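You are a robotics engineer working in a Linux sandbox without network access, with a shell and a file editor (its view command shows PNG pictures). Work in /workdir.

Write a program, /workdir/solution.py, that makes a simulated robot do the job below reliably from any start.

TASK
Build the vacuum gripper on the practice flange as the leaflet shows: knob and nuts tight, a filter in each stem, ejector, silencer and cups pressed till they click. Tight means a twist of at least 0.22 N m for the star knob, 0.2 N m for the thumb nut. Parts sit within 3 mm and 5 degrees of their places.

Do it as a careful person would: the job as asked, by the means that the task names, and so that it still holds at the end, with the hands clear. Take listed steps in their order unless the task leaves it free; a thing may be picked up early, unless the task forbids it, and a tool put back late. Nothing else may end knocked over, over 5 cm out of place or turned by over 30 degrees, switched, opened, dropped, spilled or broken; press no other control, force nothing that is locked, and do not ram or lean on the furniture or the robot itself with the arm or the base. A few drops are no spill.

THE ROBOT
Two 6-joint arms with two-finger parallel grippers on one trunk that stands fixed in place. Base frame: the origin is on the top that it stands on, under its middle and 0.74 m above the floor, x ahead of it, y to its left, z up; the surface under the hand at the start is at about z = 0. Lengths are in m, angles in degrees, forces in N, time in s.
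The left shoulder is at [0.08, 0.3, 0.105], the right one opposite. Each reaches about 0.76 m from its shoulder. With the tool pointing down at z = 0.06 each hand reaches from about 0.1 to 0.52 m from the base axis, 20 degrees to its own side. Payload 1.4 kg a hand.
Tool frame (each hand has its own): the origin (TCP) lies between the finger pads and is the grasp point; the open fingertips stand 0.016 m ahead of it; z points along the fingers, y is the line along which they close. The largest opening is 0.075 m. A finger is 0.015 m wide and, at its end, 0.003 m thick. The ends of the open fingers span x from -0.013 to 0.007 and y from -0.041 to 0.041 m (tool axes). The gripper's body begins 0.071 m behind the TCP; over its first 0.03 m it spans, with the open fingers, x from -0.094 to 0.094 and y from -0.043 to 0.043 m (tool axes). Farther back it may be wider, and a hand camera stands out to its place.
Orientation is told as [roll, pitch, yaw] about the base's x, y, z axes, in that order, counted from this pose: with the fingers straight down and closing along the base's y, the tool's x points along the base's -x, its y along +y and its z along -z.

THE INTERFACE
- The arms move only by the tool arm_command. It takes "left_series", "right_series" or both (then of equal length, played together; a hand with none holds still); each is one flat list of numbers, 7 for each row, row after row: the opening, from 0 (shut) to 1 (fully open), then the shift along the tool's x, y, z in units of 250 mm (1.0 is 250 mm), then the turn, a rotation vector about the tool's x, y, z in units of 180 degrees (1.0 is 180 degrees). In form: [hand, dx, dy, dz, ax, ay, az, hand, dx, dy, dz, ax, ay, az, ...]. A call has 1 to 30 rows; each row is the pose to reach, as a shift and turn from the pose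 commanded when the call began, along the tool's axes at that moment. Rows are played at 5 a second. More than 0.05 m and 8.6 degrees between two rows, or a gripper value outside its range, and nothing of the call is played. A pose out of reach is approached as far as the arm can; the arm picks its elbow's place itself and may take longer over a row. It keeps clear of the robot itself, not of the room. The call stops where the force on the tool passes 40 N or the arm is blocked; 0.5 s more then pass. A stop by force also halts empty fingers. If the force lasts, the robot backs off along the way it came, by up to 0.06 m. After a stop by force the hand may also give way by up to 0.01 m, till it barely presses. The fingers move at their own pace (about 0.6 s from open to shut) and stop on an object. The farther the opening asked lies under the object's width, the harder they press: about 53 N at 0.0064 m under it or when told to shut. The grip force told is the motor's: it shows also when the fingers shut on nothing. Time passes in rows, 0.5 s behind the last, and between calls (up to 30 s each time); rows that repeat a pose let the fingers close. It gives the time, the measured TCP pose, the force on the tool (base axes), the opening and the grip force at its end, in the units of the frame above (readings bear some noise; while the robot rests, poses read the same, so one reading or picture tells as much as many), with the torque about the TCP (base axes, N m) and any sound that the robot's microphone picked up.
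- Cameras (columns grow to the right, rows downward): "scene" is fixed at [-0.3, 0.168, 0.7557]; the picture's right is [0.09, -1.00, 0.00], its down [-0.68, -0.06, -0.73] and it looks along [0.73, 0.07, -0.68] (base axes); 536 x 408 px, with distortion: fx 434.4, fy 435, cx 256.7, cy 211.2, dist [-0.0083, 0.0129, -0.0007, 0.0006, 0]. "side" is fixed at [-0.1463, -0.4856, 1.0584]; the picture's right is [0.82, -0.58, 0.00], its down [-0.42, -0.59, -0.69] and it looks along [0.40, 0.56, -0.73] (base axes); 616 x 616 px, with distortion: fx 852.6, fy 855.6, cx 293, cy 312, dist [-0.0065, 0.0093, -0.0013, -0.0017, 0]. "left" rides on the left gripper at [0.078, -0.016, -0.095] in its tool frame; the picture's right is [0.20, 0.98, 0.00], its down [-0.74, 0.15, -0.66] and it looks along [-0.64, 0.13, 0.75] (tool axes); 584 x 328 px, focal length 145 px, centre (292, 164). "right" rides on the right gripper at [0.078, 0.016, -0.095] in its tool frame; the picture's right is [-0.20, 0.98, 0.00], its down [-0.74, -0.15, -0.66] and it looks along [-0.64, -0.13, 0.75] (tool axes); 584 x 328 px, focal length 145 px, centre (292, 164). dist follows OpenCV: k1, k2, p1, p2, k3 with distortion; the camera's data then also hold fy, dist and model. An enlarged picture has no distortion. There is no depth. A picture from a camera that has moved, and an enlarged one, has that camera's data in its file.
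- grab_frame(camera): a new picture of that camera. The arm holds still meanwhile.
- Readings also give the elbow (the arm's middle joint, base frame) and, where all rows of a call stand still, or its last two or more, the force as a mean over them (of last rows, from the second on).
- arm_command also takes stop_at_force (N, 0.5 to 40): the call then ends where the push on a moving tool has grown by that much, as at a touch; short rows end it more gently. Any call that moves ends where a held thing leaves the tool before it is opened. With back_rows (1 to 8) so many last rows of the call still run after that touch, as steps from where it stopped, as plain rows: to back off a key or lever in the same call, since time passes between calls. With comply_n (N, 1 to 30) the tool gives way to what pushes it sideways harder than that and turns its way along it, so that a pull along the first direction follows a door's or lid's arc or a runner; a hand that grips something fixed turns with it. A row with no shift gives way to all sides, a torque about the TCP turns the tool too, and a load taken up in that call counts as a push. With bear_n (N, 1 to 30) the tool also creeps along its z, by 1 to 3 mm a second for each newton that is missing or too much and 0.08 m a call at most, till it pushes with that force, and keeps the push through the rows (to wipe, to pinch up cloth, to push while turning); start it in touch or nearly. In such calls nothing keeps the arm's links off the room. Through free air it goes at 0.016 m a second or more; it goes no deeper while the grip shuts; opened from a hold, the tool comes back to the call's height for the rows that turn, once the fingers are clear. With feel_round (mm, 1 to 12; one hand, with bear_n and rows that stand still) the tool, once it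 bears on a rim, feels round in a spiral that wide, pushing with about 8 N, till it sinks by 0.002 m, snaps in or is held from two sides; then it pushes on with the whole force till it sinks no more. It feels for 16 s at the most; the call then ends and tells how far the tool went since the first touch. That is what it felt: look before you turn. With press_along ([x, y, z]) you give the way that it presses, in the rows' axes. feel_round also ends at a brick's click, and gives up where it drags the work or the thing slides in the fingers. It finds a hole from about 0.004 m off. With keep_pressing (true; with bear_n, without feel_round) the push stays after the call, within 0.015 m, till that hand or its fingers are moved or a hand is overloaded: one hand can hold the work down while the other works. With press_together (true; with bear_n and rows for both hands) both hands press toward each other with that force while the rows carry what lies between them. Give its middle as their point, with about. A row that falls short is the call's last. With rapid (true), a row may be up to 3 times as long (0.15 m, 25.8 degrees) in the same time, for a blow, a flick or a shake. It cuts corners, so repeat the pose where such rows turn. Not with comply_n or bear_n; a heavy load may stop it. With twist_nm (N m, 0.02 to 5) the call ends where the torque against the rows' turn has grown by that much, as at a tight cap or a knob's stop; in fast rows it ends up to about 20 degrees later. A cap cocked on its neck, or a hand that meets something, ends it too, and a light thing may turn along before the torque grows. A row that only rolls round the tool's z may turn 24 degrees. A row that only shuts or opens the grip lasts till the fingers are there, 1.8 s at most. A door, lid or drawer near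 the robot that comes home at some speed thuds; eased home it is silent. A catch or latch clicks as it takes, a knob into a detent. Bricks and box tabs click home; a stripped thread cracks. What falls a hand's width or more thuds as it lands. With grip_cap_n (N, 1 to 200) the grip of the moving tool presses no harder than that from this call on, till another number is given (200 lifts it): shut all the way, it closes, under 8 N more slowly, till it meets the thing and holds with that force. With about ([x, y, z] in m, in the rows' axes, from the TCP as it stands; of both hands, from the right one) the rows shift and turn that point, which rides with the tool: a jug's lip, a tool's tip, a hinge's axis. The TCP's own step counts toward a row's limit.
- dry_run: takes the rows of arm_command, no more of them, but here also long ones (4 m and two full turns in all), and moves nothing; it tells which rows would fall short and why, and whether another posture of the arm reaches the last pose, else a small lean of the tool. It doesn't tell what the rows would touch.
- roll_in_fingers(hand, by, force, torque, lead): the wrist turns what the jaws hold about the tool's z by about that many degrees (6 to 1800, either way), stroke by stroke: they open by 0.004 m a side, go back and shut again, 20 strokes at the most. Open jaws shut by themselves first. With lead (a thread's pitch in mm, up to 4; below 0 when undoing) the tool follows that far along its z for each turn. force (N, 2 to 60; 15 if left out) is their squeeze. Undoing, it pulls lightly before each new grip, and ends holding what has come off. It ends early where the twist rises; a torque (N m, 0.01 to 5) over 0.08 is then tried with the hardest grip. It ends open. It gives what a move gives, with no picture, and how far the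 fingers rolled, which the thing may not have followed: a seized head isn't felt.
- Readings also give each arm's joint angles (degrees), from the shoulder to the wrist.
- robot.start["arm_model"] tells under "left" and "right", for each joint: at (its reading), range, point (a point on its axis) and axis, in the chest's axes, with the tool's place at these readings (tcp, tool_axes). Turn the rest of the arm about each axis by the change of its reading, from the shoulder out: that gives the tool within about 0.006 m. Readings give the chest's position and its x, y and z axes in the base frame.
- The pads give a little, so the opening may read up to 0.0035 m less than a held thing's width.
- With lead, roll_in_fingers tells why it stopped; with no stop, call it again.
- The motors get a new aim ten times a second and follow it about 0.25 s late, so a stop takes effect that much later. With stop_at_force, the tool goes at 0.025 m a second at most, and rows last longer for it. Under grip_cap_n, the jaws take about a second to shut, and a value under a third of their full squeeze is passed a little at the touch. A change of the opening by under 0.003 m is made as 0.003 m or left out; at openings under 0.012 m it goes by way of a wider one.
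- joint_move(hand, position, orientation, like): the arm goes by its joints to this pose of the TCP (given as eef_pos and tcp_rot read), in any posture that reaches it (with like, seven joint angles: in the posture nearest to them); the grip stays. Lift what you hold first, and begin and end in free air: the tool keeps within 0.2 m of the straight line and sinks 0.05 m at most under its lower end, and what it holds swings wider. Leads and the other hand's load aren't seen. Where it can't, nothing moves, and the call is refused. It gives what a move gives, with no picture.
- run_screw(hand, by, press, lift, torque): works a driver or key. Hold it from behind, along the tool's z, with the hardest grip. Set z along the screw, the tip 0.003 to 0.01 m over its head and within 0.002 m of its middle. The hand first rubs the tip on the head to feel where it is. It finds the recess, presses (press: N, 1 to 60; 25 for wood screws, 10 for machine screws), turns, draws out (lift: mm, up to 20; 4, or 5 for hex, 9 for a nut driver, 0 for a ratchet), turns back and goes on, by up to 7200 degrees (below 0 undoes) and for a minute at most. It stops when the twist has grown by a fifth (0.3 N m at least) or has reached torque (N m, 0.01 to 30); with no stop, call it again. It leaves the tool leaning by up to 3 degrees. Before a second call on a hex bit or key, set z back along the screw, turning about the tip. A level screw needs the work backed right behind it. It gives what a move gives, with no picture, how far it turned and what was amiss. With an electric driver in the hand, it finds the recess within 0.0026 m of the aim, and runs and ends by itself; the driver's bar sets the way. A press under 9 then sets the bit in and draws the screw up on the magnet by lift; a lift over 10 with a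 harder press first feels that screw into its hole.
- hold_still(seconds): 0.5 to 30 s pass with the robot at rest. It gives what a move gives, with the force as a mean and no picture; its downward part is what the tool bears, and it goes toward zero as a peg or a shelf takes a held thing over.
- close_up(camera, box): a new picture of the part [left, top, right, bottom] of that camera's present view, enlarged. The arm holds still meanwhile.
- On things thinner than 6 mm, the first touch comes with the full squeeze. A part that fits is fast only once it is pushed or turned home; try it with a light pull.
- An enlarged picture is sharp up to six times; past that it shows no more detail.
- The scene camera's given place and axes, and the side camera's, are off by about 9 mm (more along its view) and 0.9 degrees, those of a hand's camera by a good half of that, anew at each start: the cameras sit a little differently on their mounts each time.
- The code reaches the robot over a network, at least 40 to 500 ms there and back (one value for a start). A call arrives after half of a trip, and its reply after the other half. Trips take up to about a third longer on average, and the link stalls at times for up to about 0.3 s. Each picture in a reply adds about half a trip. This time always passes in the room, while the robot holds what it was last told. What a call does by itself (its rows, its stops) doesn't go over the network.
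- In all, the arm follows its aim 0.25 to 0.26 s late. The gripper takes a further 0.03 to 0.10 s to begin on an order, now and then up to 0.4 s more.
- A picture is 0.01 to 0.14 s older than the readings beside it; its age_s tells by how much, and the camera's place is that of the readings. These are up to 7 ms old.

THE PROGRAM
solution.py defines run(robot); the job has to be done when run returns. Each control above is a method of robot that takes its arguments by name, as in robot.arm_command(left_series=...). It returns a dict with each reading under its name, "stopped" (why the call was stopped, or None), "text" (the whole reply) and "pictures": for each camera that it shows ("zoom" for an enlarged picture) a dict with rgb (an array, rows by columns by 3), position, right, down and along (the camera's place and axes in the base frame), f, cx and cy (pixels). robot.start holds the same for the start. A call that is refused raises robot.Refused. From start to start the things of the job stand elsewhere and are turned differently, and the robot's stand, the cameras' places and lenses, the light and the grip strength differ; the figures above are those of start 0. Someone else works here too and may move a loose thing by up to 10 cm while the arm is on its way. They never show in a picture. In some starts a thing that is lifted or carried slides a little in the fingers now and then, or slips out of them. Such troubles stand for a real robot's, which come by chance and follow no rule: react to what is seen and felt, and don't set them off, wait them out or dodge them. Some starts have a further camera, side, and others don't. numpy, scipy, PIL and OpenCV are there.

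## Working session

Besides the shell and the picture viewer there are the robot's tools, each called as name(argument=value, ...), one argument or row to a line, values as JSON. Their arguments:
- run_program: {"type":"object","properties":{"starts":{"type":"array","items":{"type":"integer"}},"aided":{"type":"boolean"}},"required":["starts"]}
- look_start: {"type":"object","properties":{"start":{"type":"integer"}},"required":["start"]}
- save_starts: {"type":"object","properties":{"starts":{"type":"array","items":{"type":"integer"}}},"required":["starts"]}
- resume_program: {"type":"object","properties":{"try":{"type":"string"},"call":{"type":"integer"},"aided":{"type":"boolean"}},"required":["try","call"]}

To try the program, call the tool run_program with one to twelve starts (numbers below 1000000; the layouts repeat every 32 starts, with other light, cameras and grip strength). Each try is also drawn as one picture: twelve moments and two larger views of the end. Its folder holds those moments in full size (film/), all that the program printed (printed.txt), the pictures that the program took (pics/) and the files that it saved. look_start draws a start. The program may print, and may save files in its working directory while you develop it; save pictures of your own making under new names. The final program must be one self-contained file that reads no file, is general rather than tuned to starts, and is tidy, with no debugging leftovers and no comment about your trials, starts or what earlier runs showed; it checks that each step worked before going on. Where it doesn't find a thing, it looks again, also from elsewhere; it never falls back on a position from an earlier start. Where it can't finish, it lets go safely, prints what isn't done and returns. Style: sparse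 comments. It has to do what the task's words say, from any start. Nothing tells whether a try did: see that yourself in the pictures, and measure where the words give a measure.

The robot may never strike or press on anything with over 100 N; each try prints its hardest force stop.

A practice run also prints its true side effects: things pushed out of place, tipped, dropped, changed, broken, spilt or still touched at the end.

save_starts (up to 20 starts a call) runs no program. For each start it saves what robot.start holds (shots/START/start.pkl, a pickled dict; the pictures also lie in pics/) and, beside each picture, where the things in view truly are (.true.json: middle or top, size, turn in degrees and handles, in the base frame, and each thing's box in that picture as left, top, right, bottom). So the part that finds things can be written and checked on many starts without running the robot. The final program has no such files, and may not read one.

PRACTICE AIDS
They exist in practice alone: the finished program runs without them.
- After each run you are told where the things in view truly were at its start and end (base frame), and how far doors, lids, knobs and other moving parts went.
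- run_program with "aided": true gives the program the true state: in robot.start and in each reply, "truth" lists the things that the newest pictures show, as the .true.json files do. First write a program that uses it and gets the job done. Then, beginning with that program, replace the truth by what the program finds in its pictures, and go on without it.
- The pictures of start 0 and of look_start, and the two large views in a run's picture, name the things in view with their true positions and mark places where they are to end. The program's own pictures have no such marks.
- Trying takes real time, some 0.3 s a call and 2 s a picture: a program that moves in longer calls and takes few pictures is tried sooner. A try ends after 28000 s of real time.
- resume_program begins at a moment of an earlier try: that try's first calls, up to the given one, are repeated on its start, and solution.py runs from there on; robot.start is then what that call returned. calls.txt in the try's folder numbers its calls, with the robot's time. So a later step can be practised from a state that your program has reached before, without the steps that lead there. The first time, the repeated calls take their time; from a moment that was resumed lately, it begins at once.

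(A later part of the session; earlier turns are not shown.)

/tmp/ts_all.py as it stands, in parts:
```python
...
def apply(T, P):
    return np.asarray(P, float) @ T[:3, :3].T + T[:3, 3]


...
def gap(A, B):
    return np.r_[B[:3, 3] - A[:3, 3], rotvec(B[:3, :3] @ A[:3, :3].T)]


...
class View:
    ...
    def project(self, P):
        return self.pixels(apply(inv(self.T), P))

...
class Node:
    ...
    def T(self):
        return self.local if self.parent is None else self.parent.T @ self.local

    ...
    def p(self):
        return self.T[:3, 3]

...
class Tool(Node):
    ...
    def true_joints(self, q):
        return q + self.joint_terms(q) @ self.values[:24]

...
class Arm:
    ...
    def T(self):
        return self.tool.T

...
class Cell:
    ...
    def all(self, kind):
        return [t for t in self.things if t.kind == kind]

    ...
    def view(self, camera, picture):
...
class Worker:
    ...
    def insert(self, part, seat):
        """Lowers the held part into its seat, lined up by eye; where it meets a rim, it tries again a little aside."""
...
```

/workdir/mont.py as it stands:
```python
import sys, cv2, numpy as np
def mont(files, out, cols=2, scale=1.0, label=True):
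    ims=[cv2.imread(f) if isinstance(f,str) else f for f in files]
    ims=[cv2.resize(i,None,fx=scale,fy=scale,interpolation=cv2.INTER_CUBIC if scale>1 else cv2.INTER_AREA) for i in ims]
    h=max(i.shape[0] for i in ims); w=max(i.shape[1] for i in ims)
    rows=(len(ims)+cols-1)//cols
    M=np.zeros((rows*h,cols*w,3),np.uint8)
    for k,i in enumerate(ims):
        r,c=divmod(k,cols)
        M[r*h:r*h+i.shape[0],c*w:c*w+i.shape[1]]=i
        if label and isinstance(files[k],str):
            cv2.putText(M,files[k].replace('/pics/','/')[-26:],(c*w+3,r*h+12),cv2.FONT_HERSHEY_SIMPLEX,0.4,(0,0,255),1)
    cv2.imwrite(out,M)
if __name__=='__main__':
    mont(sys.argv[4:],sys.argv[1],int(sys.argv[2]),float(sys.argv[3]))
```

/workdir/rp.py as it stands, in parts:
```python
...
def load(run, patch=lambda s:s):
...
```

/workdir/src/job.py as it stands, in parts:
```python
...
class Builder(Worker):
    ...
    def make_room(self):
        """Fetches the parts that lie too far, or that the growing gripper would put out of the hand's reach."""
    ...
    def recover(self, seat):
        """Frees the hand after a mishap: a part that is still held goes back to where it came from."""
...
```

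```bash
cd /workdir; X=z python3 sim.py mock 14 2>&1 | cut -c1-200 | grep -v "^[-0-9]* [0-9]"; for s in 14 46; do echo; grep -v "candidate\|route\|   look\|stroke\|guess\|patch\|drawn" runs/044_start$s/notes.txt | cut -c1-200 | head -50; done
```

```text
[0.8  0.25 0.01] 0.7387430245355443 [829. 290.  12.] [  0.   0. -41.] [ 24. 288.   0.] [ 0.  0. -1.]
0 -60 t62 inf(e31 l18 leaf27 -4) t64 1.31(e38 l15 leaf27 -6) t66 1.39(e42 l12 leaf27 -7) t68 1.47(e46 l9 leaf27 -8)
0 -78 t58 inf(e24 l22 leaf27 -2) t60 1.15(e33 l19 leaf27 -3) t62 1.18(e39 l16 leaf27 -3) t64 1.21(e44 l12 leaf27 -4)
0 -92 t56 inf(e27 l23 leaf27 0) t58 0.97(e35 l20 leaf27 1) t60 0.96(e40 l16 leaf27 1) t62 0.96(e44 l13 leaf27 1)
0 -105 t56 0.74(e36 l6 leaf27 5) t58 0.85(e41 l3 leaf27 5) t60 1.05(e45 l-1 leaf27 6) t62 1.26(e49 l-5 leaf27 7)
-8 -60 t64 inf(e24 l15 leaf27 9) t66 0.95(e33 l12 leaf27 8) t68 0.63(e38 l9 leaf27 7) t70 0.71(e42 l6 leaf27 5)
-8 -78 t62 inf(e25 l16 leaf27 11) t64 0.91(e33 l12 leaf27 11) t66 0.49(e38 l9 leaf27 10) t68 0.67(e42 l6 leaf27 9)
-8 -92 t60 inf(e27 l16 leaf27 14) t62 0.83(e34 l13 leaf27 14) t64 0.46(e39 l10 leaf27 14) t66 0.64(e42 l6 leaf27 14)
-8 -105 t58 inf(e29 l3 leaf27 17) t60 1.05(e35 l-1 leaf27 18) t62 1.26(e40 l-5 leaf27 19) t64 1.46(e44 l-8 leaf27 20)
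8 -60 t60 inf(e30 l22 leaf27 -19) t62 2.10(e37 l18 leaf27 -20) t64 2.17(e43 l15 leaf27 -21) t66 2.25(e47 l12 leaf27 -23)
8 -78 t56 inf(e24 l26 leaf27 -16) t58 1.93(e34 l22 leaf27 -17) t60 1.96(e40 l19 leaf27 -17) t62 2.00(e45 l16 leaf27 -18)
8 -92 t56 1.72(e36 l23 leaf27 -13) t58 1.71(e41 l20 leaf27 -13) t60 1.72(e46 l16 leaf27 -13) t62 1.73(e49 l13 leaf27 -13)
8 -105 t56 1.39(e42 l6 leaf27 -7) t58 1.37(e46 l3 leaf27 -7) t60 1.35(e50 l-1 leaf27 -6) t62 1.33(e53 l-5 leaf27 -6)
-16 -60 t70 inf(e26 l6 leaf27 20) t72 inf(e32 l2 leaf27 18) t74 1.04(e36 l-1 leaf27 16)
-16 -78 t68 inf(e23 l6 leaf27 24) t70 inf(e30 l3 leaf27 23) t72 1.03(e34 l-1 leaf27 22) t74 1.21(e37 l-4 leaf27 21)
-16 -92 t66 inf(e23 l6 leaf27 28) t68 inf(e30 l3 leaf27 28) t70 1.01(e34 l-0 leaf27 28) t72 1.19(e37 l-3 leaf27 27)
-16 -105 t64 inf(e26 l-8 leaf27 32) t66 inf(e32 l-12 leaf27 32) t68 1.86(e36 l-15 leaf27 33) t70 2.06(e38 l-19 leaf27 33)
16 -60 t60 inf(e31 l22 leaf27 -34) t62 2.97(e38 l18 leaf27 -35) t64 3.04(e43 l15 leaf27 -37) t66 3.13(e47 l12 leaf27 -38)
16 -78 t56 inf(e28 l26 leaf27 -31) t58 2.73(e36 l22 leaf27 -31) t60 2.77(e42 l19 leaf27 -32) t62 2.82(e46 l16 leaf27 -33)
16 -92 t56 2.44(e38 l23 leaf27 -26) t58 2.45(e43 l20 leaf27 -26) t60 2.47(e47 l16 leaf27 -26) t62 2.49(e50 l13 leaf27 -27)
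16 -105 t56 2.04(e43 l6 leaf27 -19) t58 2.03(e47 l3 leaf27 -19) t60 2.03(e51 l-1 leaf27 -19) t62 2.03(e54 l-5 leaf27 -19)
-24 -60
-24 -78
-24 -92
-24 -105
24 -60 t60 inf(e25 l22 leaf27 -49) t62 3.82(e34 l18 leaf27 -51) t64 3.91(e40 l15 leaf27 -52) t66 4.00(e44 l12 leaf27 -54)
24 -78 t58 3.52(e32 l22 leaf27 -45) t60 3.57(e39 l19 leaf27 -46) t62 3.62(e43 l16 leaf27 -47) t64 3.68(e47 l12 leaf27 -48)
24 -92 t56 3.14(e34 l23 leaf27 -38) t58 3.17(e40 l20 leaf27 -39) t60 3.20(e44 l16 leaf27 -40) t62 3.23(e48 l13 leaf27 -40)
24 -105 t56 inf(e40 l6 leaf27 -30) t58 inf(e44 l3 leaf27 -30) t60 inf(e48 l-1 leaf27 -30) t62 inf(e51 l-5 leaf27 -31)
[[-12.   68.5 -78. ]
 [-12.   67.  -92. ]
 [-12.   70.  -60. ]
 [  0.   59.5 -92. ]]
Drag(tips=[array([0.8 , 0.25, 0.01]), array([0.78, 0.26, 0.01]), array([0.76, 0.27, 0.  ]), array([0.74, 0.28, 0.  ]), array([0.73, 0.29, 0.  ]), array([0.71, 0.29, 0.  ]), array([0.69, 0.29, 0.  ]), 
       [ 1.  ,  0.02,  0.  ,  0.29],
       [ 0.  ,  0.  ,  1.  ,  0.  ],
       [ 0.  ,  0.  ,  0.  ,  1.  ]]), angles=[np.float64(-0.20943951023931956), np.float64(1.1955505376161157), np.float64(-1.361356816555577)], play=0)
calls 9 real 1 cpu 2
14: sim 10s pics 4 aside 0 drags 0 troubles 0 BAD ['frame', 'knob', 'stem', 'stem', 'stem', 'stem', 'keeper', 'keeper', 'nut', 'nut', 'silencer', 'ejector', 'filter', 'filter', 'filter', 'filter', 'cu

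[9 8] leaflet left 0.62 [ 12. 288.   0.] [0. 0. 4.]
[10 8] found frame left [591.1 505.1   0.1] [  -0.     0.  -104.6]
[11 8] found keeper left [777.6 332.9  12.9] [  0.   -0.2 138.7]
[15 8] found tray side [377.7   7.1  -0. ] [   0.    -0.1 -144.4]
[16 8] found keeper side [838.  295.7  10.2] [ -0.3   0.7 139.3]
[17 8] found cup side [171.7 -31.9  -0. ] [ 0.  -0.1 -0. ]
[18 8] found cup side [211.3  73.5  -0. ] [ 0. -0. -0.]
[19 8] found cup side [319.7 140.1  -0. ] [ 0. -0. -0.]
[20 8] found cup side [256.3 179.   -0. ] [ 0. -0. -0.]
[21 8] found knob side [313.7 223.1   0. ] [-0. -0.  0.]
[22 8] found nut side [232.  244.2   0. ] [ 0. -0. -0.]
[23 8] found nut side [130.6 248.7   0. ] [ 0. -0. -0.]
[23 8] ===== frame 0 real 26 cpu 5
[23 8] drag [778.1 338.8  12.5] [  0.1  -0.3 139.2] -> [646.2 305.9   0. ] [ 0.  0. 95.] [  0.   56.5 -60. ] 18
[29 24]    loosened keeper 0.76 -> 0.77
[44 46] found keeper left [640.7 313.    1.4] [  0.3   0.3 108. ]
[44 46] set aside keeper [640.7 313.    1.4] [  0.3   0.3 108. ] -> [369.7 431.8  -0. ] [  0.    0.  113.1] 0.24
[50 54] take keeper [-0.68 -0.41  0.62] [-0.4 -0.5 -0.1]
[51 55] took keeper 0.0328 [ 4.3 -0.  16.2] [-142.9    0.    90. ]
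[54 58] lifted [ 3.9  0.1 16.1] [-143.    -0.1   90.2] [-1.4 -0.2 -0.9]
[57 64]   at [ 0.4 -1.9 -0.3] [-0.3  0.   0.2] [-1.3 -1.3  4.1]

[9 9] leaflet left 0.57 [ 12. 292.   0.] [0. 0. 3.]
[10 9] found frame left [590.6 505.7   0.1] [  -0.     0.  -104.5]
[11 9] found keeper left [777.6 333.7  12.9] [ -0.   -0.4 138.8]
[14 9] leaflet side 0.52 [ 16. 292.   0.] [ 0.  0. -1.]
[15 9] found tray side [379.8   6.5  -0. ] [   0.    -0.1 -144.1]
[16 9] found keeper side [834.  292.9  14.5] [ -0.1   1.3 139.4]
[17 9] found cup side [210.5  71.4   0. ] [ 0. -0. -0.]
[18 9] found cup side [255.2 177.2   0. ] [ 0. -0. -0.]
[19 9] found cup side [319.  138.6   0. ] [ 0. -0. -0.]
[20 9] found cup side [171.4 -34.7   0. ] [ 0. -0. -0.]
[21 9] found knob side [312.8 221.4   0. ] [-0. -0.  0.]
[22 9] found nut side [129.1 246.3   0. ] [-0. -0.  0.]
[23 9] found nut side [230.7 242.1   0. ] [0. 0. 0.]
[23 9] ===== frame 0 real 27 cpu 5
[23 9] drag [778.8 339.9  12.5] [ -0.   -0.4 139.6] -> [647.2 306.7   0. ] [ 0.   0.  95.1] [  0.   56.5 -60. ] 18
[44 55] leaflet left 0.55 [ 16. 284.   0.] [ 0.  0. -4.]
[45 55] found keeper left [635.  323.7   2.5] [  0.1   0.3 121.2]
[45 55] set aside keeper [635.  323.7   2.5] [  0.1   0.3 121.2] -> [368.8 430.6  -0. ] [  0.    0.  112.9] 0.30
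[50 62] take keeper [ 0.46 -0.06 -0.07] [-0.2 -0.5  0. ]
[51 64] took keeper 0.0326 [ 4.1 -0.  16.8] [-138.8   -0.    90. ]
[54 67] lifted [ 3.9  0.2 17. ] [-138.7   -0.2   90.1] [-0.1 -0.1 -0.8]
[57 73]   at [-0.2 -3.6  0.3] [-1.5 -0.  -0.1] [-0.8  0.1  3.9]
```

```bash
cd /workdir; for r in runs/044_* runs/042_*; do echo $r; cut -c1-250 $r/printed.txt; done; grep -v "candidate\|route\|stroke\|guess\|patch\|drawn" runs/044_start88/notes.txt | cut -c1-200 | sed -n 20,110p
```

```text
runs/044_start14
left out of reach: [('keeper', '[832.4 290.4  12.8] [  0.2  -0.  139. ]')]
calls 62 real 69 cpu 12
runs/044_start22
left out of reach: [('keeper', '[820.9 323.5  12.3] [  0.1   0.1 128.8]')]
calls 45 real 66 cpu 15
runs/044_start27
left out of reach: [('keeper', '[834.6 302.7  12.9] [  0.3   0.  138.7]')]
calls 64 real 84 cpu 14
runs/044_start46
left out of reach: [('keeper', '[833.2 290.8  13.7] [  0.2   0.2 139.3]')]
calls 62 real 68 cpu 12
runs/044_start88
left out of reach: []
calls 122 real 154 cpu 28
runs/044_start94
the keeper was not where it had been
a pose lies out of reach
left out of reach: []
calls 136 real 159 cpu 31
runs/042_start71
last in reach 0.705
left hand would fall short: row 5, 6, 7, 8, 9, 10, 11, 12, 13, 14, 15, 16, 17, 18, 19, 20, 21, 22, 23, 24, 25 (row 5: the arm is stretched; short by 0.004 m and 0.0 degrees; no clear posture reaches the last pose from here)
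0.700 [699.7   1.1 134.4] [-4.0, 62.6, 0.0, 30.8, 26.1, 86.5, 57.9] [-56.9, -25.9, 74.0] None []
0.710 [705.4   1.  131.7] [-3.9, 68.6, 0.0, 19.6, 31.5, 86.6, 57.9] [-56.8, -25.9, 73.9] None ['row 1 (row 1: the arm is stretched; short by 0.005 m and 0.0 degrees)']
0.720 [705.4   1.1 132.1] [-3.9, 68.5, 0.0, 19.6, 31.4, 86.5, 57.9] [-56.8, -26.0, 74.0] None ['row 1 (row 1: the arm is stretched; short by 0.01 m and 0.0 degrees)']
0.730 [705.4   1.  132.2] [-3.9, 68.5, 0.0, 19.6, 31.5, 86.5, 57.9] [-56.8, -26.0, 74.0] None ['row 1 (row 1: the arm is stretched; short by 0.01 m and 0.0 degrees)']
0.740 [705.4   1.  132.2] [-3.9, 68.5, 0.0, 19.6, 31.5, 86.5, 57.9] [-56.8, -26.0, 74.0] None ['row 1 (row 1: the arm is stretched; short by 0.01 m and 0.0 degrees)']
0.750 [706.    0.5 131.3] [-3.9, 69.4, 0.0, 18.0, 32.2, 86.6, 57.9] [-56.8, -26.0, 73.9] None ['row 1 (row 1: the arm is stretched; short by 0.01 m and 0.0 degrees)']
0.760 [705.8   0.8 131.9] [-3.9, 69.4, 0.0, 17.9, 32.2, 86.5, 57.9] [-56.9, -26.0, 74.0] None ['row 1 (row 1: the arm is stretched; short by 0.01 m and 0.0 degrees)']
0.770 [706.4   1.3 130.6] [-3.9, 70.0, 0.0, 17.0, 32.5, 86.5, 57.9] [-56.8, -25.9, 74.0] None ['row 1 (row 1: the arm is stretched; short by 0.01 m and 0.0 degrees)']
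0.780 [706.3   0.8 131.5] [-3.9, 70.0, 0.0, 16.8, 32.7, 86.5, 57.9] [-56.8, -26.0, 74.0] None ['row 1 (row 1: the arm is stretched; short by 0.01 m and 0.0 degrees)']
0.790 [706.3   0.7 131.5] [-3.9, 70.0, 0.0, 16.8, 32.7, 86.5, 57.9] [-56.8, -26.0, 74.0] None ['row 1 (row 1: the arm is stretched; short by 0.01 m and 0.0 degrees)']
0.800 [707.2   0.3 129.7] [-3.8, 71.0, 0.0, 15.2, 33.3, 86.6, 57.9] [-56.9, -26.0, 74.0] None ['row 1 (row 1: the arm is stretched; short by 0.01 m and 0.0 degrees)']
calls 14 real 12 cpu 0
runs/042_start88
last in reach 0.705
left hand would fall short: row 5, 6, 7, 8, 9, 10, 11, 12, 13, 14, 15, 16, 17, 18, 19, 20, 21, 22, 23, 24, 25 (row 5: the arm is stretched; short by 0.004 m and 0.0 degrees; no clear posture reaches the last pose from here)
0.700 [698.7   1.1 130.2] [-4.0, 62.9, 0.0, 30.7, 26.5, 86.3, 57.9] [-56.3, -25.7, 73.7] None []
0.710 [702.9   0.5 121.4] [-3.9, 69.7, 0.0, 18.4, 33.2, 86.4, 57.9] [-55.0, -25.3, 73.1] None ['row 1 (row 1: the arm is stretched; short by 0.005 m and 0.0 degrees)']
0.720 [703.9   0.8 118.2] [-4.0, 70.2, 0.0, 18.0, 33.2, 86.4, 57.9] [-54.9, -25.2, 73.1] None ['row 1 (row 1: the arm is stretched; short by 0.009 m and 0.0 degrees)']
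0.730 [705.2   1.  130.5] [-3.9, 69.6, 0.0, 17.7, 32.6, 86.4, 57.9] [-56.5, -25.8, 73.7] None ['row 1 (row 1: the arm is stretched; short by 0.01 m and 0.0 degrees)']
0.740 [706.    1.  132.6] [-3.9, 69.6, 0.0, 17.4, 32.5, 86.4, 57.9] [-56.9, -25.9, 73.9] None ['row 1 (row 1: the arm is stretched; short by 0.01 m and 0.0 degrees)']
0.750 [706.    1.  132.6] [-3.9, 69.6, 0.0, 17.4, 32.5, 86.4, 57.9] [-56.9, -25.9, 73.9] None ['row 1 (row 1: the arm is stretched; short by 0.01 m and 0.0 degrees)']
0.760 [706.8   0.8 130.3] [-3.9, 69.8, 0.0, 17.5, 32.0, 86.4, 57.9] [-57.0, -25.9, 74.0] None ['row 1 (row 1: the arm is stretched; short by 0.009 m and 0.0 degrees)']
0.770 [706.9   0.7 136.3] [-3.9, 70.0, 0.0, 16.2, 32.7, 86.4, 57.9] [-57.6, -26.1, 74.2] None ['row 1 (row 1: the arm is stretched; short by 0.01 m and 0.0 degrees)']
0.780 [707.7   0.9 134.5] [-3.9, 70.3, 0.0, 16.1, 32.5, 86.4, 57.9] [-57.5, -26.1, 74.2] None ['row 1 (row 1: the arm is stretched; short by 0.01 m and 0.0 degrees)']
0.790 [708.1   0.7 131.1] [-3.9, 70.4, 0.0, 16.4, 32.3, 86.4, 57.9] [-57.3, -26.0, 74.1] None ['row 1 (row 1: the arm is stretched; short by 0.01 m and 0.0 degrees)']
0.800 [708.    0.7 131.3] [-3.9, 70.4, 0.0, 16.4, 32.3, 86.4, 57.9] [-57.3, -26.0, 74.1] None ['row 1 (row 1: the arm is stretched; short by 0.01 m and 0.0 degrees)']
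calls 14 real 12 cpu 1
runs/042_start94
last in reach 0.705
left hand would fall short: row 5, 6, 7, 8, 9, 10, 11, 12, 13, 14, 15, 16, 17, 18, 19, 20, 21, 22, 23, 24, 25 (row 5: the arm is stretched; short by 0.003 m and 0.0 degrees; no clear posture reaches the last pose from here)
0.700 [696.3   1.6  96.8] [-4.1, 66.3, 0.0, 28.8, 29.0, 86.2, 57.7] [-52.2, -24.3, 71.8] None []
0.710 [699.7   2.2  92.1] [-4.1, 73.1, 0.0, 15.7, 35.9, 86.2, 57.7] [-51.5, -24.0, 71.5] stopped in row 2 (left hand): the arm was blocked; the commanded pose is now the measured one ['row 1 (row 1: the arm is stretched; short by 0.004 m and 0.0 degr
calls 5 real 6 cpu 1
[18 12] found cup side [362.  190.6  -0. ] [ 0. -0. -0.]
[19 12]    look side cup100/95 x2 1 
[19 12] found cup side [228.3  55.9  -0. ] [-0. -0.  0.]
[20 12]    look side knob8/104 x2 0 UNSOUND
[21 12]    look side knob4/104 x2 0 UNSOUND
[22 12]    look side knob6/105 x2 0 UNSOUND
[23 12]    look side nut93/132 x2 0 
[23 12] found nut side [222.9 132.4   0. ] [-0.  0. -0.]
[24 12]    look side nut93/132 x2 1 
[24 12] found nut side [239.6 192.5   0. ] [0. 0. 0.]
[25 12]    look scene flan86/500 fram85/106 keep75/250 keep67/250 cup97/188 cup100/176 cup100/186 cup100/178 nut99/139 nut98/136 x2 1 
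[26 12]    look scene tray100/69 x2 2 
[27 12]    look scene knob99/107 x2 0 
[27 12] found knob scene [244.4 311.7   0. ] [-0. -0.  0.]
[29 26]    look left flan90/500 fram86/500 cup97/190 cup100/164 cup100/163 cup94/111 x2 1 
[30 26]    look left tray78/156 x2 3 
[30 26] found tray left [369.3 -18.3   0. ] [  -0.1   -0.  -136.2]
[30 26] ===== frame 0 real 40 cpu 7
[30 26] drag [717.3 402.9  11.6] [ -0.1  -0.2 151.7] -> [634.8 378.1   0. ] [ 0.  0. 97.] [  0.  46. -60.] 18
[32 34]    loosened keeper 0.76 -> 0.76
[32 34]    look left fram66/18 keep85/248 keep75/250 x2 6 
[36 43]    loosened keeper 0.54 -> 0.56
[36 43]    look left fram96/31 keep86/221 keep54/123 x2 4 
[49 68]    look left fram87/500 keep77/251 x2 3 
[50 68]    look left keep94/249 x2 4 
[50 68] found keeper left [625.9 405.    0.8] [  0.2  -0.  126.2]
[50 68] set aside frame [591.  503.7   0. ] [  -0.     0.  -158.5] -> [399.9 551.2  -0. ] [   0.     0.  -143.5] 0.18
[52 76]    look left fram93/500 keep74/245 keep87/195 x2 5 
[54 78]    look left fram91/500 keep71/141 keep91/146 x2 3 
[56 83] take frame [-0.71  0.46 -0.17] [-0.4 -0.8 -0.6]
[57 85] took frame 0.0478 [ 8.   0.  20.3] [180.   37.4  -0. ]
[60 88]    look left fram84/433 keep71/159 keep91/156 x2 4 
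[60 88] lifted [ 8.   0.2 20.2] [179.7  37.5  -0.2] [-3.3 -0.8 -3.5]
[62 91]    look left fram83/500 keep83/81 keep80/161 x2 1 
[63 95]   at [-0.4 -0.5  0.1] [-0.2  0.1  0.1] [-1.9 -0.6  5.7]
[67 100]    look left fram93/500 x2 1 
[67 100] set aside keeper [626. 406.  -0.] [  0.   -0.4 126.2] -> [357.  381.7  -0. ] [  0.    0.  105.4] 1.48
[69 104]    look left fram98/74 keep81/249 keep90/252 x2 2 
[71 106]    look left keep73/184 keep90/234 x2 2 
[73 111] take keeper [-0.36 -1.02 -2.39] [ 2.4 -0.6 -0.6]
[74 112] took keeper 0.0328 [ 4.7  0.  17.6] [-142.8    0.    90. ]
[77 116]    look left keep76/226 keep84/210 x2 5 
[77 116] lifted [ 5.3  0.1 17.7] [-142.8   -0.2   90. ] [ 0.2  0.1 -0.7]
[79 119]    loosened keeper 0.80 -> 0.82
[79 119]    look left flan69/500 fram80/500 keep82/82 keep79/210 x2 2 
[80 123]   at [-0.2 -3.5  0.3] [-0.6 -0.1 -0.2] [-0.9  0.1  3.7]
[84 127]    look left flan73/500 fram86/500 keep82/62 keep91/236 x2 2 
[84 127] drag [779.9 367.2  12. ] [  0.1  -0.5 151.3] -> [628.6 272.8   0. ] [  0.    0.  107.3] [  0.   62.5 -60. ] 18
[86 134]    look left keep89/194 x2 3 
[90 142]    look left keep87/147 x2 3 
[104 167]    look left  x2 0 UNSOUND
[105 167]    look left keep96/251 x2 5 
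[105 167] found keeper left [651.6 310.3   0.4] [  0.2   0.1 116.4]
[105 167] set aside keeper [651.6 310.3   0.4] [  0.2   0.1 116.4] -> [145.5  84.4   0. ] [  0.    0.  176.6] 0.42
[107 170]    look left flan93/30 keep90/250 x2 1 
[109 172]    look left keep89/239 x2 0 
[110 175] take keeper [-0.66  0.98 -0.99] [ 0.  -0.7 -0.2]
[111 176] took keeper 0.0328 [ 5.7  0.  17.4] [-138.6    0.    90. ]
[114 180]    look left keep81/208 x2 0 
[114 180] lifted [ 5.2  0.1 17.5] [-138.7   -0.1   90. ] [0.1 0.5 0.1]
[116 185]    look left cup95/183 cup97/196 nut93/112 tray97/68 stem69/99 stem58/95 stem85/114 stem81/100 filt59/32 filt73/26 filt90/33 filt68/32 sile85/61 ejec84/76 keep80/209 x2 4 
[117 189]   at [-1.4  4.1  0.6] [  -0.4   -0.  -179.9] [-0.5  0.5  3.9]
[121 194]    look left cup97/200 nut98/73 tray88/50 stem68/82 stem85/67 filt93/33 filt81/32 sile90/64 ejec87/74 keep90/251 x2 4 
```

```bash
cd /workdir; grep -v "candidate\|route\|stroke\|guess\|patch\|found [cntf]" runs/044_start94/notes.txt | cut -c1-200 | sed -n 18,100p; cat jq.py | head -20
```

```text
[19 10]    look side cup99/153 x2 2 
[20 10]    look side cup100/101 x2 6 
[21 10]    look scene flan81/500 fram87/500 keep67/251 keep66/250 tray100/83 stem75/117 stem80/65 filt97/39 filt100/39 filt100/37 filt100/37 sile100/83 cup100/178 cup99/188 cup98/197 cup99/204 x2 2 
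[22 10]    look scene knob91/113 x2 0 
[22 10] found knob scene [406.9 315.    0. ] [0. 0. 0.]
[23 10]    look scene nut99/128 x2 1 
[24 10]    look scene nut96/127 x2 0 
[24 10] ===== frame 0 real 29 cpu 6
[24 10] set aside frame [538.8 513.3   0. ] [   0.     0.1 -114.6] -> [405.4 551.5  -0. ] [   0.     0.  -143.9] 0.27
[26 23]    look left fram93/500 keep62/156 x2 7 
[28 25]    look left fram92/500 x2 1 
[29 27] take frame [ 0.25 -0.65 -0.17] [ 0.  -0.3  0.4]
[30 28] took frame 0.048 [ 6.3  0.  19.6] [180.   36.9   0. ]
[33 31]    look left fram88/452 x2 2 
[33 31] lifted [ 6.4  0.3 19.7] [179.9  36.8   0.2] [-3.3 -1.  -3.3]
[35 33]    look left fram84/500 keep51/117 keep74/113 x2 2 
[36 37]   at [ 0.2 -0.6  0.1] [-0.   0.4  0.1] [-0.2 -0.5  5.4]
[40 40]    look left fram95/500 keep66/60 x2 1 
[40 40] drag [773.3 482.2  12. ] [ -0.1  -0.3 124.1] -> [634.9 434.1   0. ] [  0.   0. 105.] [  0.   62.5 -60. ] 18
[42 45]    look left keep85/252 keep85/249 x2 8 
[46 53]    loosened keeper 0.79 -> 0.79
[46 53]    look left keep78/233 keep80/195 x2 2 
[50 62]   drawn [714.13 449.76   7.76] [715.01 449.91   8.01] [2.5 1.1 0.6]
[51 63]   drawn [694.63 445.3    0.76] [696.27 445.73   5.39] [0.9 0.6 0.8]
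[52 65]   drawn [675.14 440.83   0.5 ] [679.82 442.9    5.  ] [2.8 1.6 0.6]
[53 66]   drawn [655.64 436.37   0.5 ] [662.53 437.81   4.5 ] [1.9 0.3 1.6]
[54 68]   drawn [636.15 431.91   0.5 ] [643.08 433.91   4.36] [1.7 0.2 1.7]
[55 69]   drawn [616.65 427.44   0.5 ] [626.84 429.44   4.44] [1.  0.9 1.1]
[56 70]   drawn [597.16 422.98   0.5 ] [606.66 424.69   3.84] [ 0.5 -0.4  1.3]
[57 72]   drawn [577.66 418.52   0.5 ] [586.17 420.54   3.86] [1.1 0.  1. ]
[61 78]    look left flan100/56 fram94/334 keep67/249 x2 3 
[62 78]    look left keep95/250 x2 7 
[62 78] found keeper left [625.5 438.1   1.8] [  0.4   0.2 114.9]
[62 78] set aside keeper [625.5 438.1   1.8] [  0.4   0.2 114.9] -> [469.9 445.9  -0. ] [  0.    0.  134.6] 0.85
[64 81]    loosened keeper 0.10 -> 0.05
[64 81]    look left fram0/16 keep3/230 keep10/250 x2 0 UNSOUND
[65 81]    loosened keeper 0.02 -> 0.04
[65 81]    look left keep5/235 keep1/228 x2 0 UNSOUND
[67 83]    look left fram91/233 keep71/242 x2 2 
[68 83]    look left keep94/250 x2 5 
[68 83] found keeper left [625.7 438.3   0.6] [  0.4   0.2 114.9]
[68 83] TROUBLE the keeper was not where it had been
[71 87] set aside keeper [625.7 438.3   0.6] [  0.4   0.2 114.9] -> [470.3 445.9  -0. ] [  0.    0.  109.6] 0.57
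[73 89]    look left fram52/17 keep72/245 keep90/250 x2 5 
[76 94]    look left keep67/183 keep90/240 x2 3 
[78 98] take keeper [0.27 0.11 0.01] [-0.4 -0.1  0.2]
[79 100] took keeper 0.0326 [ 4.7 -0.  18.2] [-142.9    0.    90. ]
[82 103]    look left keep73/249 keep81/211 x2 2 
[82 103] lifted [ 3.7  0.2 18.8] [-143.1   -0.1   90.1] [-1.7  0.2 -1. ]
[84 105]    look left flan79/247 fram90/500 keep72/127 keep82/213 x2 24 
[85 108]   at [ 1.  -3.  -1.4] [-0.4 -0.   0.2] [0.7 1.  0.8]
[89 112]    look left flan92/64 fram92/251 keep69/137 keep91/230 x2 13 
[89 112] drag [813.9 421.4  12.3] [ -0.1  -0.3 123.9] -> [613.9 419.3   0. ] [ 0.   0.  99.7] [ 12.  61. -92.] 18
[91 118]    loosened keeper 0.73 -> 0.73
[91 118]    look left keep72/251 x2 3 
[92 122] TROUBLE a pose lies out of reach
[95 125] drag [813.9 421.4  12.3] [ -0.2  -0.3 123.9] -> [633.9 402.5   0. ] [ 0.   0.  92.9] [-12.   62.5  78. ] 18
[97 134]    look left keep80/250 x2 7 
[101 142]    loosened keeper 0.80 -> 0.79
[101 142]    look left keep79/250 x2 2 
[105 150]   drawn [753.07 395.18   8.26] [751.02 395.3    6.01] [-2.4 -0.6 -0.4]
[106 152]   drawn [733.12 396.64   1.26] [734.09 396.49   4.04] [ 4.1  1.1 -0.7]
[107 153]   drawn [713.17 397.97   0.5 ] [716.79 397.79   3.19] [-0.1  0.2  0.4]
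[108 155]   drawn [693.2  399.18   0.5 ] [698.26 398.76   2.67] [ 1.7 -0.2  0. ]
[109 156]   drawn [673.23 400.26   0.5 ] [678.98 399.11   3.1 ] [ 2.  -0.3  1.3]
[110 158]   drawn [653.26 401.21   0.5 ] [660.63 400.15   2.83] [1.6 0.2 1.3]
[111 159]   drawn [633.27 402.02   0.5 ] [640.2  401.83   2.98] [ 1.7 -0.2  1.2]
[112 160]   drawn [613.28 402.69   0.5 ] [619.64 403.28   2.72] [ 0.1 -0.1  0.9]
[113 162]   drawn [593.29 403.2    0.5 ] [599.73 403.34   3.05] [-1.6 -0.5  1.8]
[114 163]   drawn [573.65 399.4    0.5 ] [579.33 399.98   3.13] [0.2 0.3 0.7]
[118 170]    look left fram90/129 keep96/85 x2 4 
[119 170]    look left keep94/252 x2 7 
[119 170] found keeper left [628.8 406.7   0.8] [  0.1  -0.1 103.1]
[119 170] set aside keeper [628.8 406.7   0.8] [  0.1  -0.1 103.1] -> [277.8 382.5   0. ] [ 0.   0.  85.7] 0.36
[121 173]    look left keep92/38 keep91/249 x2 2 
[123 175]    look left keep91/236 x2 1 
[124 176] take keeper [ 0.59  0.82 -1.19] [ 0.3 -0.1 -0.1]
[125 178] took keeper 0.0326 [ 2.1  0.  16.6] [-143.    0.   90.]
[128 181]    look left keep85/204 x2 6 
[128 181] lifted [ 1.9  0.1 17.4] [-143.    -0.5   90.9] [ 0.3  0.1 -0.1]
[130 184]    look left flan60/297 fram80/500 tray97/45 stem61/81 stem82/101 filt69/33 filt92/27 cup85/153 cup84/182 knob82/81 nut95/73 nut95/112 keep86/74 keep82/188 x2 2 
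[131 188]   at [-0.  -0.7 -0.2] [-0.7 -0.1  0.1] [-2.  -0.3  9.4]
[135 192]    look left flan63/301 fram83/500 cup90/143 knob86/65 nut93/113 keep88/136 keep92/250 x2 3 
import sys,pickle,numpy as np,math
exec(open('src/kin.py').read())
np.set_printoptions(precision=1,suppress=True,linewidth=200)
LOG=pickle.load(open(f'runs/{sys.argv[1]}/log.pkl','rb'))
for n,nm,a,r in LOG:
    if int(sys.argv[2])<=n<=int(sys.argv[3]):
        if 'left_eef_pos' in r: print(n,nm,len(a.get('left_series',[]))//7,np.array(r['left_eef_pos'])*1e3,np.degrees(joints_of('left',r['left_joint angles'])),r['left_wrist_force'],r['stopped'])
        else:
            p=list(r['pictures'].values())[0]; print(n,nm,np.array(p['position'])*1e3,p.get('age_s'))
```

```bash
cd /workdir; python3 jq.py 044_start94 60 78; cat rp.py | head -40; rm -f v/*.png; python3 mont.py v/a.png 2 0.7 runs/044_start94/fits/0064_0.jpg runs/044_start94/fits/0073_0.jpg
```

```text
60 arm_command 9 [538.7 405.6 127.5] [13.  32.7 63.9 54.6 -1.6  0.5] [-1.1, -0.5, 1.1] None
61 grab_frame [429.8 367.  174. ] 0.035
62 close_up [430.1 366.9 174.3] 0.022
63 arm_command 4 [619.  430.4  53.6] [12.3 58.4 36.1 56.1  5.6 10.5] [3.7, 0.9, 1.1] None
64 close_up [520.9 370.   97.5] 0.043
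65 close_up [521.6 370.2  97. ] 0.046
66 arm_command 4 [565.8 417.7 117.4] [13.5 42.7 49.2 60.2 -1.1  0.4] [-2.1, -0.4, -1.4] None
67 grab_frame [458.1 377.7 166. ] 0.022
68 close_up [459.1 377.9 168.8] 0.026
69 arm_command 2 [567.1 418.  121.7] [13.5 42.5 48.8 60.2 -1.1  0.4] [-1.7, -0.7, -1.3] None
70 arm_command 1 [567.1 418.1 121.8] [13.5 42.5 48.8 60.2 -1.1  0.4] [-2.9, -0.6, -0.8] None
71 arm_command 4 [554.8 414.7 163. ] [13.5 42.2 39.7 69.5 -1.1  0.5] [-0.1, -0.4, 0.3] None
72 arm_command 5 [620.5 431.2  59.6] [12.3 56.1 39.5 53.3  5.9 10.5] [3.7, 0.9, -0.3] None
73 close_up [520.5 369.9 100.3] 0.05
74 arm_command 3 [622.6 430.8  43.6] [12.2 55.2 45.  48.2  5.8 10.6] [-1.0, 1.2, -0.5] None
75 arm_command 11 [620.4 430.3  32.2] [12.2 56.  45.8 47.8  6.  10.7] [-0.5, -0.3, 0.3] None
76 close_up [521.  369.1  74.2] 0.043
77 arm_command 4 [621.5 432.    9.9] [12.2 55.8 51.4 41.8  6.2 10.5] [1.1, -0.2, 0.5] None
78 arm_command 11 [619.2 431.5   6.9] [12.3 55.6 52.4 41.5  6.1 10.5] [-0.4, -0.1, 0.2] None
"""Replays a run from a checkpoint with its own solution.py; returns the module's globals for hooks."""
import sys, os, pickle, cv2, numpy as np, types, io
class End(BaseException): pass
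def load(run, patch=lambda s:s):
    d=f'/workdir/runs/{run}'
    LOG={n:(nm,a,r) for n,nm,a,r in pickle.load(open(d+'/log.pkl','rb'))}
    os.makedirs('/tmp/rp/'+run,exist_ok=True); os.chdir('/tmp/rp/'+run)
    m=types.ModuleType('solution'); sys.modules['solution']=m; g=m.__dict__
    exec(compile(patch(open(d+'/solution.py').read()),'s','exec'),g)
    def rows(a): return len(a.get('left_series',a.get('right_series',[])))//7
    class Fake:
        Refused=RuntimeError; start={}
        def __getattr__(s,name):
            def call(**a):
                if g['SPY'].n+1 not in LOG: raise End
                nm,aa,r=LOG[g['SPY'].n+1]
                if nm!=name: print('diverged',g['SPY'].n+1,nm,name); raise End
                return dict(r,pictures={c:dict(p,rgb=cv2.imdecode(p['rgb'],1)) for c,p in r['pictures'].items()})
            return call
    def shake(n):
        if n not in LOG or LOG[n][0]!='arm_command': return False
        a=LOG[n][1]; s=np.array(a.get('left_series',a.get('right_series'))).reshape(-1,7)
        if len(s)<11: return False
        d=np.diff(s[-11:,4:],axis=0); return ((d[:7]*d[1:8]).sum(1)<0).all()
    g['Arm'].off=lambda self,T: 1.0 if shake(g['SPY'].n+1) else 0.0
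    g['SPY']=g['Spy'](Fake()); g['NOTES']=open('notes.txt','w'); g['KEEP']=False; g['T0']=0
    cks=sorted(int(f[3:-4]) for f in os.listdir(d) if f.startswith('ck_'))
    return g,LOG,cks
```

View /workdir/v/a.png

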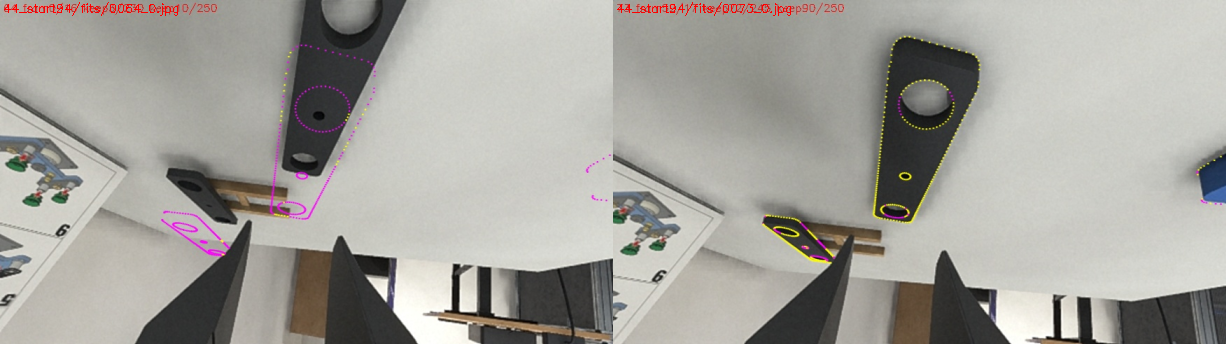

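```bash
cd /workdir; cat > /tmp/p2.py <<'E'
import sys; sys.path.insert(0,'/workdir')
import rp, numpy as np, cv2, math
g,LOG,cks=rp.load('044_start94'); b=g['restore']('044_start94',cks[0]); globals().update({k:g[k] for k in ('apply','inv','pose','gap','show','forward','rot','rotvec')})
old=g['Cell'].match
def match(cell,view,*a,**k):
    n=g['SPY'].n; arm=b.arm
    if n in (61,64,67,73,76):
        print(n,'q',np.degrees(arm.tool.q).round(1),'true',np.degrees(arm.tool.true_joints(arm.tool.q)).round(1),'shift',arm.tool.values[:3]*1e3,'read->model',gap(arm.tool.read,arm.T)*[1e3,1e3,1e3,57,57,57])
    if n==64:
        ks=sorted(cell.all('keeper'),key=lambda t:t.p[0]); k0,k1=ks
        P=np.array([apply(k0.T,[0,0.05,0.008]),apply(k0.T,[0,0,0.008]),apply(k0.T,[0,-0.05,0.008]),apply(k1.T,[0,0.05,0.008]),apply(k1.T,[0,0,0.008])])
        print(view.project(P)*1.05)
        uv=np.array([(352,14),(319,116),(304,159),(185,179),(210,204)])/1.05
        from scipy.optimize import least_squares
        T0=view.T.copy()
        def res(x):
            view.T=g['nudged'](T0,x,arm.tool.p); return np.r_[(view.project(P)-uv).ravel(),x*10]
        r=least_squares(res,np.zeros(6)); print(r.x*[1e3,1e3,1e3,57,57,57],r.fun[:10]); view.T=T0
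    return old(cell,view,*a,**k)
g['Cell'].match=match
try: g['FETCH']=('keeper',); b.make_room()
except rp.End: pass
except g['Trouble'] as t: print(t)
E
python3 /tmp/p2.py
```

```text
61 q [13.  32.6 63.9 54.5 -1.6  0.4] true [13.  27.4 73.  45.6  0.6  0. ] shift [-17.57  -1.33  -6.56] read->model [-0.58  6.2   9.05  2.6  -5.35  0.74]
64 q [12.3 58.3 36.2 56.   5.6 10.5] true [12.3 49.2 54.6 41.8  7.7 10.1] shift [-17.01  -0.87  -4.41] read->model [-2.24  3.83  7.54  2.41 -5.17  0.64]
[[321.56 110.98]
 [301.42 175.27]
 [291.14 208.06]
 [184.68 226.82]
 [203.23 241.49]]
[15.24  6.6  24.34  1.08 -6.28  0.37] [ 0.36 -0.17 -0.48 -0.99 -0.82  1.71  2.82  2.49 -2.33 -2.98]
67 q [13.5 42.8 49.2 60.2 -1.2  0.4] true [13.6 36.4 61.1 49.6  0.9 -0. ] shift [-17.01  -0.87  -4.41] read->model [ 0.24  6.11  7.89  2.6  -5.28  0.63]
the keeper was not where it had been
```

```bash
cd /workdir; cat > /tmp/p3.py <<'E'
import sys; sys.path.insert(0,'/workdir')
import rp, numpy as np, cv2, math
run=sys.argv[1]
g,LOG,cks=rp.load(run); b=g['restore'](run,cks[0]); gap=g['gap']
old=g['Cell'].match
def match(cell,view,*a,**k):
    n=g['SPY'].n; arm=b.arm; T=arm.T; q=np.degrees(arm.tool.q); t=np.degrees(arm.tool.true_joints(arm.tool.q))
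    r=old(cell,view,*a,**k)
    if q[2]<47 and view.camera is arm.camera: print(run,n,'read %.1f offset %.1f'%(q[2],t[2]-q[2]),'moved',(gap(T,arm.T)*[1e3,1e3,1e3,57,57,57]).round(1),'sup %.2f'%max(list(r.values())+[0]))
    return r
g['Cell'].match=match
try:
    if run.startswith('044'): g['FETCH']=('keeper',)
    for _ in range(3):
        try: b.make_room(); break
        except g['Trouble'] as t: print(t); b.recover(b.seats[7])
except rp.End: pass
E
export OMP_NUM_THREADS=1; ls -d runs/041_* runs/044_start{88,94,14} | xargs -n1 basename | xargs -P2 -n1 timeout 250 python3 /tmp/p3.py 2>&1 | sort -k6 -n | cut -c1-150
```

```text
041_start76 74 read 44.9 offset -6.5 moved [ 0.1 -1.3  0.6  0.1 -0.  -0.1] sup 0.91
041_start89 64 read 45.8 offset -3.4 moved [ 0.1  0.3 -0.3  0.3 -0.1 -0.7] sup 0.81
041_start71 66 read 41.5 offset -3.2 moved [ 0.2 -0.1  0.6 -0.   0.1 -0.3] sup 0.86
041_start71 92 read 44.4 offset -1.5 moved [-0.  -0.7 -0.1  0.1  0.   0.1] sup 0.92
041_start71 85 read 46.3 offset -1.1 moved [-0.1  0.8 -0.4  0.1  0.1  0.1] sup 0.90
a pose lies out of reach
the keeper was not where it had been
041_start85 164 read 42.1 offset 2.6 moved [ 0.3  0.1  0.1 -0.  -0.  -0.1] sup 0.94
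041_start85 99 read 44.6 offset 3.1 moved [-0.2 -0.2  0.7  0.1 -0.  -0. ] sup 0.94
044_start88 114 read 44.3 offset 7.4 moved [ 0.  0. -0.  0. -0. -0.] sup 0.82
044_start88 104 read 42.8 offset 7.8 moved [0. 0. 0. 0. 0. 0.] sup 0.00
044_start88 69 read 44.0 offset 8.2 moved [ 1.2 -0.1 -0.2  0.1  0.1 -0.1] sup 0.99
044_start94 118 read 46.4 offset 13.2 moved [ 0.6 -0.8  0.   0.   0.  -0.2] sup 0.96
044_start94 128 read 47.0 offset 13.8 moved [ 0.   0.  -0.   0.   0.  -0.1] sup 0.86
041_start94 48 read 45.9 offset 14.0 moved [ 0.6  0.8 -0.5  0.1 -0.2 -0.1] sup 0.96
044_start94 76 read 45.6 offset 14.0 moved [-0.4 -0.5 -0.1 -0.  -0.1 -0. ] sup 0.91
044_start94 121 read 44.5 offset 14.6 moved [-0.8 -0.6  0.2 -0.  -0.  -0. ] sup 0.92
044_start94 82 read 43.0 offset 15.1 moved [-0.1  0.2  0.   0.  -0.1  0. ] sup 0.82
044_start94 101 read 42.5 offset 15.9 moved [-0.1 -0.7  0.1 -0.1 -0.  -0.1] sup 0.80
044_start94 73 read 39.5 offset 16.1 moved [-2.1  0.9  0.1  0.  -0.2 -0. ] sup 0.90
044_start94 64 read 36.2 offset 18.4 moved [0. 0. 0. 0. 0. 0.] sup 0.00
044_start94 65 read 36.2 offset 18.4 moved [0. 0. 0. 0. 0. 0.] sup 0.00
```

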